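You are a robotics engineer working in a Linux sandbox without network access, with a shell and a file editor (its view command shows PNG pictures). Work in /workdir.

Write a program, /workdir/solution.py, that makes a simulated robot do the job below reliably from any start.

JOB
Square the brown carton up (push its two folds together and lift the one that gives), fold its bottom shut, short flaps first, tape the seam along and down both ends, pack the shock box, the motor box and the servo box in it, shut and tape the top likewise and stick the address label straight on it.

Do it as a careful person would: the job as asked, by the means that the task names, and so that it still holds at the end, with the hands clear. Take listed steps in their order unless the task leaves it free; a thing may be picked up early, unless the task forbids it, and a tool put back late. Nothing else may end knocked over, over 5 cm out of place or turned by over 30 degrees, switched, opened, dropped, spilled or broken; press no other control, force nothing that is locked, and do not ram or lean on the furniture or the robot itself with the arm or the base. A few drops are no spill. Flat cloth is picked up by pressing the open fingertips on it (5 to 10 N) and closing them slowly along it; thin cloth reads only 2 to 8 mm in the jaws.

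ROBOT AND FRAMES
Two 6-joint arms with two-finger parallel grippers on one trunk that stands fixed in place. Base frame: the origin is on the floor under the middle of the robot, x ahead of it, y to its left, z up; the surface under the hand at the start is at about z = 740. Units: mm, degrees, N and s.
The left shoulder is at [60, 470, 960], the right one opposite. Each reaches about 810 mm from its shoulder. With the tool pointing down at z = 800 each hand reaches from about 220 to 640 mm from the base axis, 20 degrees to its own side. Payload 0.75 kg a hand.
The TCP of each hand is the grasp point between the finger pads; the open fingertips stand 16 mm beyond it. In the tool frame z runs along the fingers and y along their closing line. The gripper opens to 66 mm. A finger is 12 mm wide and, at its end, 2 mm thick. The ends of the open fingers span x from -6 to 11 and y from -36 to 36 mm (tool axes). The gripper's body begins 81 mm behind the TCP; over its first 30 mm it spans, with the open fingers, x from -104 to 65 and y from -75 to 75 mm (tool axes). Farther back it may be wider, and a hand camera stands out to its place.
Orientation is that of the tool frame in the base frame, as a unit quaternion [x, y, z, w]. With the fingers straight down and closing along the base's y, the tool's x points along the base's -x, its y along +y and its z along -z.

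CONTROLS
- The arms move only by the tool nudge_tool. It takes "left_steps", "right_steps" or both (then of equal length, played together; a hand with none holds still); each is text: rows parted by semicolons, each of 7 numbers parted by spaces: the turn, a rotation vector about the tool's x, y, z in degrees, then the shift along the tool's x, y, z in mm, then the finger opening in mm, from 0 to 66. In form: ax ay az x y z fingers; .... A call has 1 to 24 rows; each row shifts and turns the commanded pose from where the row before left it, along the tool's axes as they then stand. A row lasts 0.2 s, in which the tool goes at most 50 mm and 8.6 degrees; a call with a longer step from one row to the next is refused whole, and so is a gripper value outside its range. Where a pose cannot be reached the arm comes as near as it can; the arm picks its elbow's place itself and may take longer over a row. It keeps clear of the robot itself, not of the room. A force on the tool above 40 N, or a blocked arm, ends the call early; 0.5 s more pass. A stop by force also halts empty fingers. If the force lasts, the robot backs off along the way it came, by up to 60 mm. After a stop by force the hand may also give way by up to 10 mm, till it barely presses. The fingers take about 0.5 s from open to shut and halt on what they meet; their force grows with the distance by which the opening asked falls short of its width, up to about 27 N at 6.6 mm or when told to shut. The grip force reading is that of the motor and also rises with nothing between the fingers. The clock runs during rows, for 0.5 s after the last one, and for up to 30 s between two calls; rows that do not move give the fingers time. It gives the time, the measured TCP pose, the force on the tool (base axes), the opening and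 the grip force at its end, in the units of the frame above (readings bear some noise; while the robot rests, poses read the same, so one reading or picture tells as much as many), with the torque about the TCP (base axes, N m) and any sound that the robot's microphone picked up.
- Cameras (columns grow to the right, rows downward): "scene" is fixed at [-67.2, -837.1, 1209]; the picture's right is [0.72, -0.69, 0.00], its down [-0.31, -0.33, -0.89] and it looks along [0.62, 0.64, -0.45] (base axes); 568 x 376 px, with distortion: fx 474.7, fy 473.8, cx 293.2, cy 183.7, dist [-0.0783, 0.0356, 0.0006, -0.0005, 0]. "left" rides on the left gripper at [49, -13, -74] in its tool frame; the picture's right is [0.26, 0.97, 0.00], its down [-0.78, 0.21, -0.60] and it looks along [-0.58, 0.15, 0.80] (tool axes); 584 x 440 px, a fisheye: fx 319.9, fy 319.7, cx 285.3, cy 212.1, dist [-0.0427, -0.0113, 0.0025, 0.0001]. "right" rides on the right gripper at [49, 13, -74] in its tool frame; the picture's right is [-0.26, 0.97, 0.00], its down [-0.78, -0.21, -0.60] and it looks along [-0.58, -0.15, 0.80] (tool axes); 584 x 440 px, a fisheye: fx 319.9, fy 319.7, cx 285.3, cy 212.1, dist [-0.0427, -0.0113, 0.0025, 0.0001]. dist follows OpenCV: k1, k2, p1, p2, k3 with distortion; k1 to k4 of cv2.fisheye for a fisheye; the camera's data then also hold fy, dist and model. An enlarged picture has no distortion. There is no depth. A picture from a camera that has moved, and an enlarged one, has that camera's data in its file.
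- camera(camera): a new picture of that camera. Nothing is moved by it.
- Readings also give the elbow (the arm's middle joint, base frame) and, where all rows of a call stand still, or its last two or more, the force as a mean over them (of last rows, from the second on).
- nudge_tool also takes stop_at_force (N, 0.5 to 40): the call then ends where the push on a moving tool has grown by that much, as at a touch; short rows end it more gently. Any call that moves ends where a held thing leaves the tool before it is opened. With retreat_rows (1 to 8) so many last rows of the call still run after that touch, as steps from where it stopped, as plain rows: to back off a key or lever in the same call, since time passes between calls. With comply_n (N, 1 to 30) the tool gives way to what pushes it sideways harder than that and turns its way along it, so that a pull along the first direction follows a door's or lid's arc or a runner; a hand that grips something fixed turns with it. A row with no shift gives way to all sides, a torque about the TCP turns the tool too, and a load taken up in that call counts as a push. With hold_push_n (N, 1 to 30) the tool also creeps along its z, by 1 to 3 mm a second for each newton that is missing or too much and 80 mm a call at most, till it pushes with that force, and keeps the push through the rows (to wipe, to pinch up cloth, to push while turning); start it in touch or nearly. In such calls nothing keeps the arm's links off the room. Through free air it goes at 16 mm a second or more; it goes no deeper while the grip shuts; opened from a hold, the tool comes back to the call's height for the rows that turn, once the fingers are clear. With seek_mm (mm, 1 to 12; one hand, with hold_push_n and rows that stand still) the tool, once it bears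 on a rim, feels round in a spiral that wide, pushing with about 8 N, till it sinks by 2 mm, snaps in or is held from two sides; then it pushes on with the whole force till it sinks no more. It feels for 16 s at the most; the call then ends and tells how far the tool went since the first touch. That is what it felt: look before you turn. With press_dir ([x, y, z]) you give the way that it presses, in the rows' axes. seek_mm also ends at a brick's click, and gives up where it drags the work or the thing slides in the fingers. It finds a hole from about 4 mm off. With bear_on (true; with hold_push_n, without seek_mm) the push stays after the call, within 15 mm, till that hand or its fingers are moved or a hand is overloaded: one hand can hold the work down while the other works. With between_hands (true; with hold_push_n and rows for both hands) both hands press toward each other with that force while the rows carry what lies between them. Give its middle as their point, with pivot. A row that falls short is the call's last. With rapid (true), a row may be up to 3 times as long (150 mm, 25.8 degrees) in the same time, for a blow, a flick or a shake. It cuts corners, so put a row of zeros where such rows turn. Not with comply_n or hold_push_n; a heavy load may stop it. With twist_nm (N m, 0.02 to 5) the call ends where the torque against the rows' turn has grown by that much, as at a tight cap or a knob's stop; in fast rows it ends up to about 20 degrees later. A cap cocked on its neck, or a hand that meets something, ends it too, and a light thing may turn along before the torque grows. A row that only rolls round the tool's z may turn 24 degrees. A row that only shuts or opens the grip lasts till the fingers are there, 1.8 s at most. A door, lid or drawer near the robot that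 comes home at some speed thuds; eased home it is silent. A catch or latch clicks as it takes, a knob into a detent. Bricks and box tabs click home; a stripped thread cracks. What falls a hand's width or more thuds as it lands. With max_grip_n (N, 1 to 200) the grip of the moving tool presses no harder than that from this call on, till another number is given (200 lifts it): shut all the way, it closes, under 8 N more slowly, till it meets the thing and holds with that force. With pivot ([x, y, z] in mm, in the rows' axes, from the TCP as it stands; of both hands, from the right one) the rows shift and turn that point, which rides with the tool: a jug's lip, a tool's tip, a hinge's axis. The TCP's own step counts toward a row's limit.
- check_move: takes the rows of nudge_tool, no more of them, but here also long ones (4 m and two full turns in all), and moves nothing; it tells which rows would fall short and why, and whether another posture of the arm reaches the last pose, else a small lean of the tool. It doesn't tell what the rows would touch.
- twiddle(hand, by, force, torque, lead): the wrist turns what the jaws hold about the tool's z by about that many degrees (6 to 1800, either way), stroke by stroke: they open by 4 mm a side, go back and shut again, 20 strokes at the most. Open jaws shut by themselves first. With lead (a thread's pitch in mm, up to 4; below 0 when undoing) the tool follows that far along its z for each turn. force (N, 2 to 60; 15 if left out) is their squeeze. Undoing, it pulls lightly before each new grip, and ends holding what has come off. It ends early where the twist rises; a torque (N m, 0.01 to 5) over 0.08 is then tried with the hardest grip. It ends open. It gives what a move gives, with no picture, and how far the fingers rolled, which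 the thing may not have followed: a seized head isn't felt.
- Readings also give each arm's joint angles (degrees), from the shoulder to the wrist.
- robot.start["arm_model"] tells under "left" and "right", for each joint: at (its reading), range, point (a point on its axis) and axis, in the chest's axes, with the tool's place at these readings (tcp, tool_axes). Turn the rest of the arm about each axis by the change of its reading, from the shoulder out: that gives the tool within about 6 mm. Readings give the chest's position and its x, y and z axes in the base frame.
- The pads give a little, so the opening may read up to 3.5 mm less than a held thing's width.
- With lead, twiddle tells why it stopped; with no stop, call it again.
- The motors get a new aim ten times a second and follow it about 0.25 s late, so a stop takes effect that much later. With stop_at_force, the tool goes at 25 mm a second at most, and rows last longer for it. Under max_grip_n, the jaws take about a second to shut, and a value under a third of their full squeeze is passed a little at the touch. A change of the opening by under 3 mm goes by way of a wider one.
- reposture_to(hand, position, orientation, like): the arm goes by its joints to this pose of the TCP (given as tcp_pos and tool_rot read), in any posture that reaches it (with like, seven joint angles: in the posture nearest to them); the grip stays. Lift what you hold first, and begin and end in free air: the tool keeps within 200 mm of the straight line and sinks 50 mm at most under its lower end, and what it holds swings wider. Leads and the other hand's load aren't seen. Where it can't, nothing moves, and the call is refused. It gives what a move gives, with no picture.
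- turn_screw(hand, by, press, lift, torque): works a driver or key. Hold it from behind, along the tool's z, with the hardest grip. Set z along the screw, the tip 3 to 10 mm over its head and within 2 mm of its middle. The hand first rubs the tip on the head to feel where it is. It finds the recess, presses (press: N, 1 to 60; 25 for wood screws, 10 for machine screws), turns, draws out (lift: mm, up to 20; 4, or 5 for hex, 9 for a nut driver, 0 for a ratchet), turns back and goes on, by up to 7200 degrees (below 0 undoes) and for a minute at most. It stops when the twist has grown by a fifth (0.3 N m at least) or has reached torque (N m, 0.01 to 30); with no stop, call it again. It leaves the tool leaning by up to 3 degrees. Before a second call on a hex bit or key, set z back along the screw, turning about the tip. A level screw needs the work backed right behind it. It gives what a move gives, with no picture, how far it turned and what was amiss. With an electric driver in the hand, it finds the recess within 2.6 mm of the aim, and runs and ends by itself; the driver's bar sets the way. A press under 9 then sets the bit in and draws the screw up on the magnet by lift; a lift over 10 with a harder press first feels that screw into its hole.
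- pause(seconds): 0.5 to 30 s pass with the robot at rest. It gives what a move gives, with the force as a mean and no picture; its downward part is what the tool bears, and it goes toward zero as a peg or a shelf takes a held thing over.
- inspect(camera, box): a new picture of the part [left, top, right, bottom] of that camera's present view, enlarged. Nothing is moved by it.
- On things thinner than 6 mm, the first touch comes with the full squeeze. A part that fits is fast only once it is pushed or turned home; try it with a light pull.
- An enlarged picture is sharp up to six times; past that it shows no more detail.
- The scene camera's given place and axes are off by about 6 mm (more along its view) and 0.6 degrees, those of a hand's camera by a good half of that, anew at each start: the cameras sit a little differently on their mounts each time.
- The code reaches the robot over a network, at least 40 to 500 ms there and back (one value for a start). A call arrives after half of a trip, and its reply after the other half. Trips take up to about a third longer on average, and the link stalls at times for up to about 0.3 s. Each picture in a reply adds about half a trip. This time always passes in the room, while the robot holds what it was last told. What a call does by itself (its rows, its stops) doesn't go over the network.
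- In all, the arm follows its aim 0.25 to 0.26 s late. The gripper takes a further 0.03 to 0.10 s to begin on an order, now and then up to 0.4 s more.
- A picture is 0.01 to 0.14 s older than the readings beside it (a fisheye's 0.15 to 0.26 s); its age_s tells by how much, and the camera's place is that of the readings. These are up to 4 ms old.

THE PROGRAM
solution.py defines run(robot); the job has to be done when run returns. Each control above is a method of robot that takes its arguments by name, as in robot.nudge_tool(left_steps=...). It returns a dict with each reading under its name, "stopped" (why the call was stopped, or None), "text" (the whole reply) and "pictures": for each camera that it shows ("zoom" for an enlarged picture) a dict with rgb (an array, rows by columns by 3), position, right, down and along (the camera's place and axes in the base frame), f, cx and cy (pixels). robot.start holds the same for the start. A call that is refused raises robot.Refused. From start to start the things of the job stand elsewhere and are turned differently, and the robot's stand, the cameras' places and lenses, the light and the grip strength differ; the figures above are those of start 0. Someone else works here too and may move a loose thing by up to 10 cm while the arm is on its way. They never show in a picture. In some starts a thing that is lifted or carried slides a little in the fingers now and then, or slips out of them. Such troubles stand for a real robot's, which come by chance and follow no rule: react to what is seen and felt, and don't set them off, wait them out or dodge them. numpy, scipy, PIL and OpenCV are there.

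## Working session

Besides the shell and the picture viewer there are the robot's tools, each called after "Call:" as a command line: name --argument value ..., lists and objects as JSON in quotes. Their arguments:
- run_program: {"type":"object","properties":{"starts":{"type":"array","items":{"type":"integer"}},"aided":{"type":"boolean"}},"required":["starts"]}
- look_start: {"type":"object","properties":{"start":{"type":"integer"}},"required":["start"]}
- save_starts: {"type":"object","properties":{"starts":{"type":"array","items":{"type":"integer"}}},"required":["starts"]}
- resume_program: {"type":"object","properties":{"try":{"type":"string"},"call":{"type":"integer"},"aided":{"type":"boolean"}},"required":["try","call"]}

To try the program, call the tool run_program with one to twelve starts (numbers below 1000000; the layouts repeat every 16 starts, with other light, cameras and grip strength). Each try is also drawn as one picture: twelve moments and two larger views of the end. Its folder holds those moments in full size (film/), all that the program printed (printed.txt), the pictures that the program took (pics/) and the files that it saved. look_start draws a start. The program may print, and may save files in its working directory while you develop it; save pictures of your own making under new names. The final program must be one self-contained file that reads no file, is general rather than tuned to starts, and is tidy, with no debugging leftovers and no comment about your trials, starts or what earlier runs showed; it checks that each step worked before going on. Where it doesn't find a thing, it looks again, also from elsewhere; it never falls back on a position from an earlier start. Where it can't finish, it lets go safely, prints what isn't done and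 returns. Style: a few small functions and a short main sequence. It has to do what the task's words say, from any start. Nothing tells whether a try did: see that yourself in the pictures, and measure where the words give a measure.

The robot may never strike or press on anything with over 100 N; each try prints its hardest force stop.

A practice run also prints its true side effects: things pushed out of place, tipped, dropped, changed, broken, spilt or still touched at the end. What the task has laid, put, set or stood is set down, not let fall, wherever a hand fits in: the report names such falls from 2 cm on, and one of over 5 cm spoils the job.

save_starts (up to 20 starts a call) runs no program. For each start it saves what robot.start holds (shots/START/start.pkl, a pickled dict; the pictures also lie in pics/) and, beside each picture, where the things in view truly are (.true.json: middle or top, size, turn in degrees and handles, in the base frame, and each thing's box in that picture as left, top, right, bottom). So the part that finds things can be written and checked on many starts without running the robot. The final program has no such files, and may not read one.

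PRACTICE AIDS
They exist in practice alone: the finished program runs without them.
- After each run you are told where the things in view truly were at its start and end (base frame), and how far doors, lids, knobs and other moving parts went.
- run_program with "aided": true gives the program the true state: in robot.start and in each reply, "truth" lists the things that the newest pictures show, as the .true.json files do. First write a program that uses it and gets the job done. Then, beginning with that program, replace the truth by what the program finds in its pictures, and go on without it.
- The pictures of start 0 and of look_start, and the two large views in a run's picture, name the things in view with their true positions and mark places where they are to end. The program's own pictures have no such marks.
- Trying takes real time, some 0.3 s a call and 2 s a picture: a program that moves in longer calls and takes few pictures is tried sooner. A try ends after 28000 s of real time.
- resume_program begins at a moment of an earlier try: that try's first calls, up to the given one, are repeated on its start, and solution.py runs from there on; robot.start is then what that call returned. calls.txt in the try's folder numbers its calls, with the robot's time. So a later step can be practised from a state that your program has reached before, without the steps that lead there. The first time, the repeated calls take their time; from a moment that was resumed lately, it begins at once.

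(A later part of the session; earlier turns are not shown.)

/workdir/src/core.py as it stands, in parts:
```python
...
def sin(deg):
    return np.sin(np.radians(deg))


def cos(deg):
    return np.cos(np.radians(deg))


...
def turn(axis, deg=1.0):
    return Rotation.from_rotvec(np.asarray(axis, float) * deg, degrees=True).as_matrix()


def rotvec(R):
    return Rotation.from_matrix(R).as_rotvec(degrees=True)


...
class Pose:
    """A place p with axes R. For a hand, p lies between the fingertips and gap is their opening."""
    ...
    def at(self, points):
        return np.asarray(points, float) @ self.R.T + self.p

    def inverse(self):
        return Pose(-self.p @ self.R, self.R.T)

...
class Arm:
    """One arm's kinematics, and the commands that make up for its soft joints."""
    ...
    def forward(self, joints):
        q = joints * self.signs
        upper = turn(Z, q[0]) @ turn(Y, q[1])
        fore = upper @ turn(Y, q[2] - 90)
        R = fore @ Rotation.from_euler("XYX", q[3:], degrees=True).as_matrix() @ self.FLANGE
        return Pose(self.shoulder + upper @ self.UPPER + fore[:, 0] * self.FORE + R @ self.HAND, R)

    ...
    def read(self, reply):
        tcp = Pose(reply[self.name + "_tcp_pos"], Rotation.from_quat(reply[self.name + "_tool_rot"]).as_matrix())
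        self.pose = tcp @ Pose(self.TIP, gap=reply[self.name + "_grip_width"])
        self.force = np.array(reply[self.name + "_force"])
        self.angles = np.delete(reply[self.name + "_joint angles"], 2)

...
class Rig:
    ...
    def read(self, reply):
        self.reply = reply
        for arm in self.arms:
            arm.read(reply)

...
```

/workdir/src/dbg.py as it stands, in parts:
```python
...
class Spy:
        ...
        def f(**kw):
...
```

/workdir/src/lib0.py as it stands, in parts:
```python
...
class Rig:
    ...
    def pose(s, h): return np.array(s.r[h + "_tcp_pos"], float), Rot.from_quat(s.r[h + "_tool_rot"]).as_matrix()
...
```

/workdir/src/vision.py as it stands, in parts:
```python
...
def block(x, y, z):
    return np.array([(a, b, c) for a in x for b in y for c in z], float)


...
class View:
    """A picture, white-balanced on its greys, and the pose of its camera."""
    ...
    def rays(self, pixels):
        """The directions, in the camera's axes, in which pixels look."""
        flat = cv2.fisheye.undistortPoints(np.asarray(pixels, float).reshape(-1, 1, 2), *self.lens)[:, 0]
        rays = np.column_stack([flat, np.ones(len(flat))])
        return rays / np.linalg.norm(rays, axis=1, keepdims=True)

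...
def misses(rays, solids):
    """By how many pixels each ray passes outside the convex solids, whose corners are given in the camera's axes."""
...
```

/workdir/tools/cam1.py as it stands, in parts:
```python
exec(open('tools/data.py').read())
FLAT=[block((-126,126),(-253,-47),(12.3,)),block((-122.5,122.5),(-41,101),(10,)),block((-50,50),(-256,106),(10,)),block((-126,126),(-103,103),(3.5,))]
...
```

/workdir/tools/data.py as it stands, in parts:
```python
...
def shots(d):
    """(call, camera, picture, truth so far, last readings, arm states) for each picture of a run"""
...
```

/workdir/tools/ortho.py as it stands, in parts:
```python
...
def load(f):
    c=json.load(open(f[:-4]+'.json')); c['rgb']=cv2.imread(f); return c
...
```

View /workdir/tmp/m.jpg

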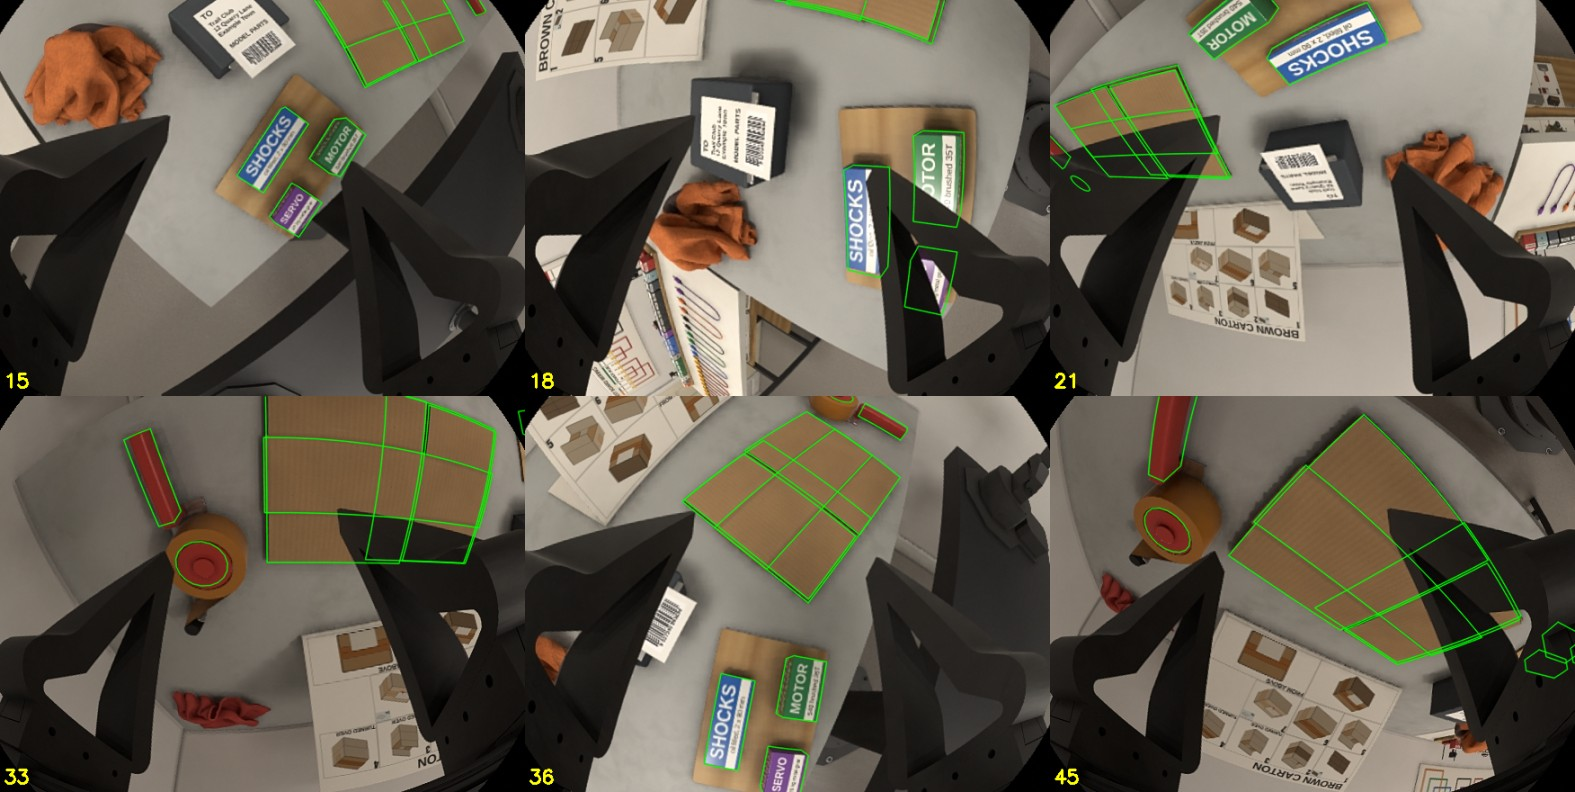

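```bash
cd /workdir; cat > tools/cam2.py <<'E'
exec(open('tools/data.py').read())
from scipy.sparse import lil_matrix
arms={'left':Arm('left',-1),'right':Arm('right',1)}
# bundle adjustment on SIFT tracks with free camera poses, anchored by the outlines of the things at their true places
res=pickle.load(open('tmp/cams.pkl','rb')); out=[]
sift=cv2.SIFT_create(1500,contrastThreshold=.03); bf=cv2.BFMatcher()
for d in sorted(glob.glob('runs/052_*')):
    rs=[r for r in res if r[0]==d]; S=[s for s in shots(d) if s[1] in arms]; F=[]
    for r,s in zip(rs,S):
        v=View(s[2]); g=cv2.resize(cv2.cvtColor(s[2]['rgb'],cv2.COLOR_RGB2GRAY),None,fx=2,fy=2,interpolation=cv2.INTER_CUBIC)
        k,de=sift.detectAndCompute(g,cv2.resize(np.uint8(~v.hidden),None,fx=2,fy=2)); F.append((v.rays((np.array([p.pt for p in k])-.75)/2),de))
    N=len(rs); pose=lambda i,x:Pose(rs[i][2]+x[3:],turn(x[:3])@rs[i][3]); X0=np.array([r[4] for r in rs])
    def epi(A,B,a,b):
        a,b,t=a@A.R.T,b@B.R.T,B.p-A.p; na,nb=np.cross(t,a),np.cross(t,b)
        return 320*(na*b).sum(1)/np.sqrt((na**2).sum(1)+(nb**2).sum(1))
    M=[]
    for i in range(N):
        for j in range(i):
            m=[a for a,b in bf.knnMatch(F[i][1],F[j][1],k=2) if a.distance<.7*b.distance]
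            if len(m)<15: continue
            a,b=F[i][0][[x.queryIdx for x in m]],F[j][0][[x.trainIdx for x in m]]; ok=abs(epi(pose(i,X0[i]),pose(j,X0[j]),a,b))<8
            if ok.sum()>12: M.append((i,j,a[ok][:60] if ok.sum()<60 else a[ok][::ok.sum()//60],b[ok][:60] if ok.sum()<60 else b[ok][::ok.sum()//60]))
    own=lambda i,x:np.concatenate([.35*misses(r,[pose(i,x).inverse().at(s) for s in sol]) for r,sol in rs[i][9]]+[x[3:]/30])
    Xc=X0.copy(); h=np.array([.01]*3+[.05]*3)
    for sc in (3,2,1,.5,.5,.4,.4,.4):
        H=np.zeros((6*N,6*N)); gr=np.zeros(6*N); allr=[]
        def add(f,idx):
            x=Xc.ravel()[idx]; r=f(x); J=np.array([(f(x+e)-r)/e.sum() for e in np.diag(np.tile(h,len(idx)//6))]).T; w=1/(1+(r/sc)**2)
            H[np.ix_(idx,idx)]+=J.T@(J*w[:,None]); gr[idx]+=J.T@(w*r); return r
        for i in range(N): add(lambda x:own(i,x),np.arange(6*i,6*i+6))
        for i,j,a,b in M: allr.append(add(lambda x:epi(pose(i,x[:6]),pose(j,x[6:]),a,b),np.r_[6*i:6*i+6,6*j:6*j+6]))
        Xc-=np.linalg.solve(H,gr).reshape(-1,6)
    print(d,len(M),'pairs, median',np.median(abs(np.concatenate(allr))).round(2)); sd=np.sqrt(np.diag(np.linalg.inv(H))).reshape(-1,6)*.4
    out+=[(*r[:4],x,s,*r[6:8]) for r,x,s in zip(rs,Xc,sd)]
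pickle.dump(out,open('tmp/cams2.pkl','wb'))
E
time python3 tools/cam2.py
cat > tools/cam3.py <<'E'
exec(open('tools/data.py').read())
np.set_printoptions(precision=2)
arms={'left':Arm('left',-1),'right':Arm('right',1)}
D=pickle.load(open('tmp/cams2.pkl','rb')); keys=sorted({r[:2] for r in D}); ds=sorted({r[0] for r in D})
print('sd',np.median([r[5] for r in D],0))
def design(r,use):
    a=arms[r[1]]; q=r[6]; H=a.forward(q); cam=H.inverse()@Pose(r[2],r[3]); J=[]; t=[]
    for e in np.eye(6)*.01:
        H2=a.forward(q+e); J.append(np.r_[rotvec(H2.R@H.R.T),(H2@cam).p-r[2]]*100); t.append((H2.at((-12,0,-115))-H.at((-12,0,-115)))[2]/np.radians(.01)/100)
    J=np.array(J).T; t=np.array(t); own=[J,np.kron(np.eye(2),H.R)]; po=[2]*6+[.5]*3+[4]*3; sh=[]; ps=[]
    if 'g' in use: sh.append(J*t); ps+=[10]*6
    if 'b' in use: sh.append(J*np.tanh(t/.03)); ps+=[2]*6
    if 'd' in use: sh.append(J*r[7]); ps+=[2]*6
    if 'G' in use: own.append(J*t); po+=[.1,.1,.1,.7,.7,5]
    if 's' in use: own+=[J*sin(q),J*cos(q)]; po+=[.5]*12
    if 'B' in use: own.append(np.block([[np.eye(3),np.zeros((3,3))],[np.cross(np.eye(3),r[2]-a.shoulder).T*np.pi/180,np.eye(3)]])); po+=[.5]*3+[3]*3
    own=np.hstack(own); k=own.shape[1]; A=np.zeros((6,k*len(keys))); i=keys.index(r[:2]); A[:,i*k:i*k+k]=own
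    sh.append(np.r_[0,0,0,r[2]-(440,-200,750)][:,None]/100); ps+=[3]
    return np.hstack([A]+sh),np.r_[po*len(keys),ps],k
for use in ('','g','b','gb','gd','gbd','gG','gs','gB','gbdGB'):
    A=np.vstack([design(r,use)[0] for r in D]); _,pr,k=design(D[0],use); y=np.concatenate([r[4] for r in D]); w=1/np.concatenate([np.hypot(r[5],[.15]*3+[1]*3) for r in D]); w0=w
    for _ in range(4):
        x=np.linalg.lstsq(np.vstack([A*w[:,None],np.diag(1/pr)]),np.r_[y*w,pr*0],rcond=None)[0]; e=y-A@x; w=w0/np.sqrt(1+(e*w0/2.5)**2)
    print(f'{use:6} 68%:',np.percentile(abs(e.reshape(-1,6)),68,axis=0),'95%:',np.percentile(abs(e.reshape(-1,6)),95,axis=0),x[k*len(keys):])
    if use=='gb':
        for i,key in enumerate(keys): print('    ',key[0][9:],key[1][0],x[i*k:i*k+k])
print('raw',np.percentile(abs(y.reshape(-1,6)),68,axis=0),np.percentile(abs(y.reshape(-1,6)),95,axis=0))
E
python3 tools/cam3.py
```

```text
runs/052_start0 198 pairs, median 0.17
runs/052_start13 206 pairs, median 0.18
runs/052_start15 196 pairs, median 0.18
runs/052_start7 169 pairs, median 0.19
sd [0.04 0.05 0.03 0.29 0.33 0.35]
       68%: [0.18 0.26 0.17 1.66 2.   1.65] 95%: [0.6  0.82 0.36 6.21 4.67 5.18] [-0.07]
g      68%: [0.18 0.27 0.17 1.65 1.99 1.61] 95%: [0.6  0.79 0.36 6.16 4.67 5.15] [ 0.   -0.03  0.05 -0.01 -0.13  0.15 -0.08]
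b      68%: [0.17 0.26 0.17 1.63 1.99 1.65] 95%: [0.59 0.81 0.35 6.13 4.71 5.23] [ 0.    0.22 -0.11  0.01 -0.05  0.01 -0.06]
gb     68%: [0.18 0.27 0.16 1.65 2.   1.57] 95%: [0.59 0.78 0.35 6.   4.73 5.09] [ 0.   -0.04  0.07 -0.19 -0.03  5.26  0.    0.39 -0.29  0.06 -0.06 -0.31 -0.09]
     start0 l [-0.69  0.63 -0.68  0.95  1.08 -2.18 -0.16 -0.09  0.1   1.6   1.83 -6.58]
     start0 r [ 0.41  0.41 -0.41 -1.    0.02 -0.42 -0.28  0.2   0.02 -1.04 -3.81 -4.62]
     start13 l [ 0.28 -0.68  0.54  0.94 -1.9   1.15  0.09 -0.1  -0.03  0.77 -2.    1.97]
     start13 r [ 0.44 -0.77  0.78 -1.19 -1.12 -0.02 -0.13  0.47 -0.05 -0.37  2.07 -2.41]
     start15 l [ 0.51 -0.87  0.8  -0.37 -1.64 -2.98  0.05 -0.03  0.22  1.12 -2.76 -4.32]
     start15 r [-1.51  0.71 -0.78  3.58  0.82  0.59  0.06  0.13  0.05  2.4   0.39 -9.61]
     start7 l [ 0.23 -0.46  0.91  0.63 -2.17  0.33  0.14 -0.13  0.02  5.55 -3.   -4.25]
     start7 r [ 0.62  0.64 -0.86 -1.17  1.96  4.84  0.3   0.22  0.28 -6.08  3.5   5.9 ]
gd     68%: [0.18 0.28 0.16 1.62 2.04 1.58] 95%: [0.62 0.76 0.38 6.14 4.46 5.23] [ 0.   -0.03  0.08  0.03 -0.13 -0.54  0.01 -0.02 -0.02 -0.04 -0.03 -0.01 -0.08]
gbd    68%: [0.19 0.29 0.17 1.69 2.04 1.59] 95%: [0.58 0.75 0.38 5.94 4.54 5.21] [ 0.   -0.05  0.12 -0.21 -0.    4.09  0.    0.42 -0.44  0.08 -0.07 -0.29  0.02 -0.03 -0.02 -0.05 -0.03  0.   -0.1 ]
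gG     68%: [0.16 0.23 0.16 1.56 1.97 1.51] 95%: [0.64 0.86 0.38 6.19 4.65 4.86] [ 0.   -0.03  0.06  0.02 -0.14  0.72 -0.06]
gs     68%: [0.16 0.23 0.16 1.46 1.63 1.43] 95%: [0.57 0.86 0.39 5.99 3.95 4.81] [-0.   -0.11  0.14 -0.02 -0.11 -1.14 -0.17]
gB     68%: [0.11 0.17 0.12 0.95 1.19 1.11] 95%: [0.41 0.74 0.31 4.84 2.76 3.68] [-0.   -0.01  0.06 -0.02 -0.04  0.72  0.03]
gbdGB  68%: [0.11 0.17 0.1  0.95 1.18 1.02] 95%: [0.36 0.7  0.29 5.05 2.83 3.52] [ 0.   -0.05  0.06 -0.19 -0.    4.96  0.    0.28 -0.11  0.08 -0.01 -0.26  0.   -0.02  0.02 -0.03 -0.    0.01 -0.03]
raw [1.91 1.32 2.34 5.8  5.63 6.6 ] [ 3.29  3.42  4.21  9.95 12.03 11.51]
real	0m32.908s
user	0m40.384s
sys	0m2.599s
```

```bash
cd /workdir; cat > tools/cam4.py <<'E'
exec(open('tools/data.py').read())
import time
np.set_printoptions(precision=2)
arms={'left':Arm('left',-1),'right':Arm('right',1)}
D=pickle.load(open('tmp/cams2.pkl','rb'))
sift=cv2.SIFT_create(1500,contrastThreshold=.03); bf=cv2.BFMatcher()
def epi(A,B,a,b):
    a,b,t=a@A.R.T,b@B.R.T,B.p-A.p; na,nb=np.cross(t,a),np.cross(t,b)
    return 320*(na*b).sum(1)/np.sqrt((na**2).sum(1)+(nb**2).sum(1))
for d in sorted(glob.glob('runs/052_*')):
    rs=[r for r in D if r[0]==d]; S=[s for s in shots(d) if s[1] in arms]; F=[]; N=len(rs); print(d,S[0][4]['chest position'])
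    for r,s in zip(rs,S):
        v=View(s[2]); g=cv2.resize(cv2.cvtColor(s[2]['rgb'],cv2.COLOR_RGB2GRAY),None,fx=2,fy=2,interpolation=cv2.INTER_CUBIC)
        k,de=sift.detectAndCompute(g,cv2.resize(np.uint8(~v.hidden),None,fx=2,fy=2)); F.append((v.rays((np.array([p.pt for p in k])-.75)/2),de))
    free=[Pose(r[2]+r[4][3:],turn(r[4][:3])@r[3]) for r in rs]; I=[];J=[];A=[];B=[]
    for i in range(N):
        for j in range(i):
            m=[a for a,b in bf.knnMatch(F[i][1],F[j][1],k=2) if a.distance<.7*b.distance]
            if len(m)<15: continue
            a,b=F[i][0][[x.queryIdx for x in m]],F[j][0][[x.trainIdx for x in m]]; ok=np.where(abs(epi(free[i],free[j],a,b))<3)[0]; ok=ok[::1+len(ok)//50]
            I+=[i]*len(ok); J+=[j]*len(ok); A+=list(a[ok]); B+=list(b[ok])
    A,B=np.array(A),np.array(B)
    mount=[arms[r[1]].forward(r[6]).inverse()@Pose(r[2],r[3]) for r in rs]
    print('  mount spread',np.std([m.p for m in mount[::2]],0),np.mean([m.p for m in mount[::2]],0))
    def cams(x):
        out=[]
        for r,m in zip(rs,mount):
            y=x.reshape(2,-1)[int(r[1]=='right')]; a=Arm(r[1],arms[r[1]].signs[0]); a.UPPER=a.UPPER+(0,y[20],y[18]); a.FORE=a.FORE+y[19]
            out.append(Pose(a.shoulder+y[15:18],turn(y[12:15]))@Pose(-a.shoulder)@a.forward(r[6]+y[:6])@m@Pose(y[9:12],turn(y[6:9])))
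        return out
    for name,pr in (('basic',[2]*6+[.4]*3+[3]*3+[1e-3]*9),('base',[2]*6+[.4]*3+[3]*3+[1]*3+[3]*3+[1e-3]*3),('links',[2]*6+[.4]*3+[3]*3+[1e-3]*6+[5]*3)):
        pr=np.array(pr*2)
        def f(x):
            c=cams(x*pr); R=np.array([k.R for k in c]); p=np.array([k.p for k in c]); a=np.einsum('nij,nj->ni',R[I],A); b=np.einsum('nij,nj->ni',R[J],B); t=p[J]-p[I]; na,nb=np.cross(t,a),np.cross(t,b)
            e=320*(na*b).sum(1)/np.sqrt((na**2).sum(1)+(nb**2).sum(1)); return np.r_[e/(1+e*e)**.25,x]
        o=least_squares(f,pr*0,max_nfev=15); x=o.x*pr; c=cams(x)
        e=np.array([np.r_[rotvec(k.R@g.R.T),k.p-g.p] for k,g in zip(c,free)])
        print(' ',name,'median',np.median(abs(o.fun)).round(3),'vs free: mean',e.mean(0),'sd',e.std(0))
        if name=='basic': print('    ',x[:12],'\n    ',x[21:33])
        else: print('    ',x[12:21],x[33:])
E
time python3 tools/cam4.py
```

```text
runs/052_start0 [0.1, 0.2, 959.8]
  mount spread [0.42 0.36 0.36] [ 45.67 -12.91 -89.68]
  basic median 0.364 vs free: mean [-0.23  0.01  0.24 -0.7   0.93 -2.05] sd [0.23 0.32 0.13 1.97 1.66 1.47]
     [-0.72  0.17 -0.19  1.06  1.08 -2.11 -0.2   0.06  0.04  1.5   1.76 -4.84] 
     [ 0.6   0.24 -0.28 -1.24 -0.07 -0.6   0.15 -0.05  0.15 -3.19  2.23 -1.78]
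  base median 0.327 vs free: mean [-0.2   0.35  0.18 -0.06 -0.98 -4.33] sd [0.27 0.38 0.14 2.26 1.95 1.34]
     [-0.96 -0.63  0.11  0.11  0.39  0.51 -0.    0.    0.  ] [ 0.04  0.63  0.1  -0.11 -0.39 -0.51 -0.   -0.    0.  ]
  links median 0.367 vs free: mean [-0.22  0.02  0.27 -0.22  1.04 -2.47] sd [0.24 0.32 0.13 2.05 1.68 1.5 ]
     [-0.   -0.    0.    0.    0.    0.    0.01  0.25 -0.3 ] [-0.    0.    0.   -0.   -0.   -0.   -0.32  0.85  0.37]
runs/052_start13 [0.1, -0.0, 959.9]
  mount spread [0.42 0.54 0.33] [ 45.61 -13.02 -89.71]
  basic median 0.234 vs free: mean [ 0.01  0.15 -0.26  5.93 -3.47 -0.14] sd [0.16 0.28 0.12 2.44 1.39 1.28]
     [ 0.05  0.23 -0.65  1.07 -1.77  0.48 -0.07  0.06 -0.16 -0.74 -1.31  1.5 ] 
     [-0.07 -0.12  0.11 -1.2  -1.03 -0.29  0.42 -0.08 -0.05  2.08  1.56 -3.25]
  base median 0.228 vs free: mean [ 0.02  0.13 -0.28  5.85 -3.83 -0.28] sd [0.16 0.3  0.12 2.48 1.29 1.22]
     [ 0.01 -0.12 -0.01 -0.02 -0.38  0.03  0.   -0.    0.  ] [-0.06  0.12 -0.03  0.02  0.38 -0.03 -0.   -0.    0.  ]
  links median 0.231 vs free: mean [ 0.02  0.15 -0.29  5.81 -3.61  0.04] sd [0.16 0.28 0.12 2.45 1.37 1.28]
     [ 0.   -0.   -0.   -0.    0.    0.    0.83 -0.36  0.05] [-0.    0.   -0.    0.   -0.   -0.   -0.58 -0.11  0.36]
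runs/052_start15 [-0.1, -0.1, 959.9]
  mount spread [0.29 0.35 0.27] [ 45.41 -12.99 -89.72]
  basic median 0.318 vs free: mean [-0.01 -1.06 -0.51 -4.57 -2.89 -2.38] sd [ 0.49  4.71  0.31 23.99  4.14  9.87]
     [ 0.75  0.26 -0.6  -0.44 -1.47 -3.2  -0.07 -0.05  0.05 -1.86  3.67 -5.58] 
     [-1.79 -0.24 -0.07  3.46  0.74  0.96 -0.11 -0.33 -0.03  1.15  1.38 -8.85]
  base median 0.302 vs free: mean [ 0.14 -1.15 -0.5  -5.19 -2.95 -2.45] sd [ 0.48  4.73  0.23 24.08  2.9   9.98]
     [ 0.39 -0.07 -0.17 -0.28  2.59 -0.3  -0.    0.    0.  ] [ 0.15  0.07 -0.33  0.28 -2.59  0.3  -0.   -0.    0.  ]
  links median 0.309 vs free: mean [-0.05 -1.08 -0.65 -7.07 -2.87 -3.21] sd [ 0.47  4.7   0.23 24.02  4.12  9.77]
     [ 0.   -0.   -0.   -0.    0.   -0.   -1.54 -0.64  0.49] [ 0.    0.   -0.   -0.   -0.    0.   -3.16 -2.81  0.36]
runs/052_start7 [0.0, 0.0, 960.2]
  mount spread [0.63 0.47 0.36] [ 45.75 -13.   -90.04]
  basic median 0.238 vs free: mean [ 0.14  0.18 -0.73  0.3  -5.6  -2.34] sd [0.36 0.49 0.31 4.48 3.67 2.11]
     [ 0.54  0.08  0.21  0.73 -2.2  -0.16  0.03 -0.16 -0.1  -0.44 -1.46 -4.37] 
     [-0.33  0.17  0.04 -0.86  1.65  4.42  0.03 -0.45 -0.09  5.19  0.35  6.81]
  base median 0.236 vs free: mean [-0.03  0.13 -0.74  0.21 -5.67 -2.01] sd [0.31 0.49 0.3  4.69 3.31 1.98]
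     [-0.1  -0.01 -0.1  -0.1  -0.5   0.2   0.    0.    0.  ] [-0.27  0.01 -0.08  0.1   0.5  -0.2   0.   -0.    0.  ]
  links median 0.234 vs free: mean [ 0.14  0.17 -0.83 -0.67 -6.3  -2.17] sd [0.35 0.48 0.32 4.89 3.62 2.17]
     [-0.   -0.    0.   -0.    0.    0.    0.89  0.03  0.23] [-0.    0.   -0.    0.    0.   -0.   -1.48 -1.33  0.19]
real	0m43.569s
user	1m3.324s
sys	0m2.368s
```

```bash
cd /workdir; python3 - <<'E'
s=open('tools/cam4.py').read()
a=s.index("    def cams(x):"); b=s.index("        pr=np.array(pr*2)")
s=s[:a]+'''    def tq(r):
        a=arms[r[1]]; return np.array([(a.forward(r[6]+e).at((-12,0,-115))-a.forward(r[6]).at((-12,0,-115)))[2]/np.radians(.01) for e in np.eye(6)*.01])/[100,400,300,100,100,12]
    TQ=[tq(r) for r in rs]
    def cams(x):
        out=[]
        for r,m,t in zip(rs,mount,TQ):
            y=x.reshape(2,-1)[int(r[1]=='right')]; a=arms[r[1]]; q=r[6]; P=Pose()
            if name=='seventh':
                u=(turn(Z,q[0]*a.signs[0])@turn(Y,q[1])); P=Pose(a.shoulder,turn(u@y[12:15]))@Pose(-a.shoulder)
            ex={'gain':q/90,'grav':t,'lash':np.tanh(t/.03),'drag':r[7],'seventh':0}[name]
            out.append(P@a.forward(q+y[:6]+y[12:]*ex)@m@Pose(y[9:12],turn(y[6:9])))
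        return out
    for name in ('gain','grav','lash','drag','seventh'):
        pr=[2]*6+[.4]*3+[3]*3+[1]*6
'''+s[b:]
s=s[:s.index("        print(' ',name,'median'")]+"        print(' ',name,'median',np.median(abs(o.fun)).round(3),'mad',np.median(abs(e-np.median(e,0)),0)*1.5,x[12:18],x[30:])\n"
s=s.replace("glob.glob('runs/052_*')","glob.glob('runs/052_start[01]*')").replace("    print('  mount spread'","    #")
s+="""    r=abs(o.fun[:len(I)]); print(np.array([np.median(r[(np.array(I)==i)|(np.array(J)==i)]) for i in range(N)]).reshape(-1,2).T)\n"""
open('tools/cam5.py','w').write(s)
E
time python3 tools/cam5.py 2>/dev/null
```

```text
runs/052_start0 [0.1, 0.2, 959.8]
  gain median 0.352 mad [0.26 0.33 0.22 1.5  1.78 1.58] [ 0.63  0.48  0.61 -0.01  0.15 -0.09] [ 0.26  0.2   0.21 -0.11 -0.14 -0.07]
  grav median 0.318 mad [0.21 0.34 0.12 1.45 1.35 1.49] [ 0.   -0.11  0.53  0.53 -0.47  0.12] [ 0.   -0.1  -0.06 -0.16 -0.05 -0.02]
  lash median 0.345 mad [0.16 0.33 0.13 1.34 1.09 1.41] [-0.   -0.1   0.11  0.13 -0.16 -0.04] [ 0.   -0.04  0.05 -0.04 -0.   -0.01]
  drag median 0.338 mad [0.2  0.33 0.13 0.8  1.18 1.16] [-0.08  0.   -0.    0.05  0.02  0.09] [ 0.01 -0.01 -0.02 -0.02 -0.03  0.  ]
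  seventh median 0.373 mad [0.18 0.35 0.09 1.08 1.1  1.33] [ 0.08  0.53  0.3   0.    0.   -0.  ] [-0.04 -0.14  0.01  0.    0.    0.  ]
[[0.49 0.43 0.49 0.36 0.48 0.43 0.44 0.51 0.71 0.36 0.45 0.5  0.68 0.43]
 [0.26 0.26 0.27 0.23 0.35 0.26 0.29 0.24 0.26 0.21 0.34 0.23 0.31 0.26]]
runs/052_start13 [0.1, -0.0, 959.9]
  gain median 0.221 mad [0.1  0.08 0.09 2.2  1.28 1.15] [ 0.12  0.05  0.1  -0.11 -0.02 -0.03] [ 0.03  0.03  0.01 -0.06 -0.1   0.01]
  grav median 0.225 mad [0.13 0.15 0.11 2.66 1.44 1.19] [-0.   -0.1   0.06  0.12 -0.01 -0.1 ] [ 0.   -0.05  0.13 -0.09 -0.09 -0.03]
  lash median 0.237 mad [0.13 0.15 0.1  2.47 1.29 1.07] [-0.   -0.06  0.15  0.02 -0.02 -0.04] [-0.    0.02 -0.03 -0.02  0.    0.  ]
  drag median 0.232 mad [0.1  0.14 0.11 2.34 1.25 0.99] [-0.02 -0.   -0.01 -0.02 -0.01  0.  ] [ 0.01  0.   -0.   -0.01 -0.01  0.01]
  seventh median 0.234 mad [0.11 0.14 0.11 2.32 1.16 0.98] [ 0.03  0.17 -0.13  0.    0.   -0.  ] [-0.02  0.03 -0.02  0.    0.    0.  ]
[[0.3  0.22 0.35 0.23 0.28 0.25 0.25 0.35 0.25 0.23 0.34 0.28 0.3  0.3 ]
 [0.2  0.19 0.16 0.23 0.28 0.18 0.17 0.21 0.17 0.22 0.23 0.17 0.22 0.21]]
runs/052_start15 [-0.1, -0.1, 959.9]
  gain median 0.299 mad [0.23 0.27 0.33 5.09 3.44 1.56] [ 0.33  0.81  0.61 -0.25  0.23  0.06] [ 0.06  0.37 -0.1  -0.06 -0.07 -0.  ]
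  grav median 0.293 mad [0.17 0.32 0.21 5.02 3.47 1.78] [ 0.   -0.24  0.7   0.07  0.03 -0.11] [-0.   -0.57  0.48  0.23  0.06 -0.08]
  lash median 0.318 mad [0.24 0.32 0.31 5.38 4.5  1.97] [ 0.   -0.05  0.11  0.06  0.11 -0.11] [ 0.    0.04  0.01 -0.03  0.02  0.  ]
  drag median 0.291 mad [0.27 0.28 0.33 4.65 4.68 1.82] [ 0.    0.01  0.02 -0.15  0.03  0.03] [ 0.01  0.01 -0.03 -0.03 -0.03 -0.01]
  seventh median 0.316 mad [0.26 0.32 0.35 4.94 3.85 1.66] [ 0.09  0.09 -0.44 -0.    0.   -0.  ] [-0.07  0.99 -0.09  0.    0.    0.  ]
[[0.39 0.33 0.69 0.28 0.41 0.68 0.54 0.41 0.44 0.51 0.5  0.3  0.28 0.47]
 [0.23 0.21 0.26 0.26 0.28 0.22 0.25 0.31 0.2  0.26 0.29 0.3  0.29 0.25]]
real	0m41.423s
user	1m2.647s
sys	0m2.251s
```

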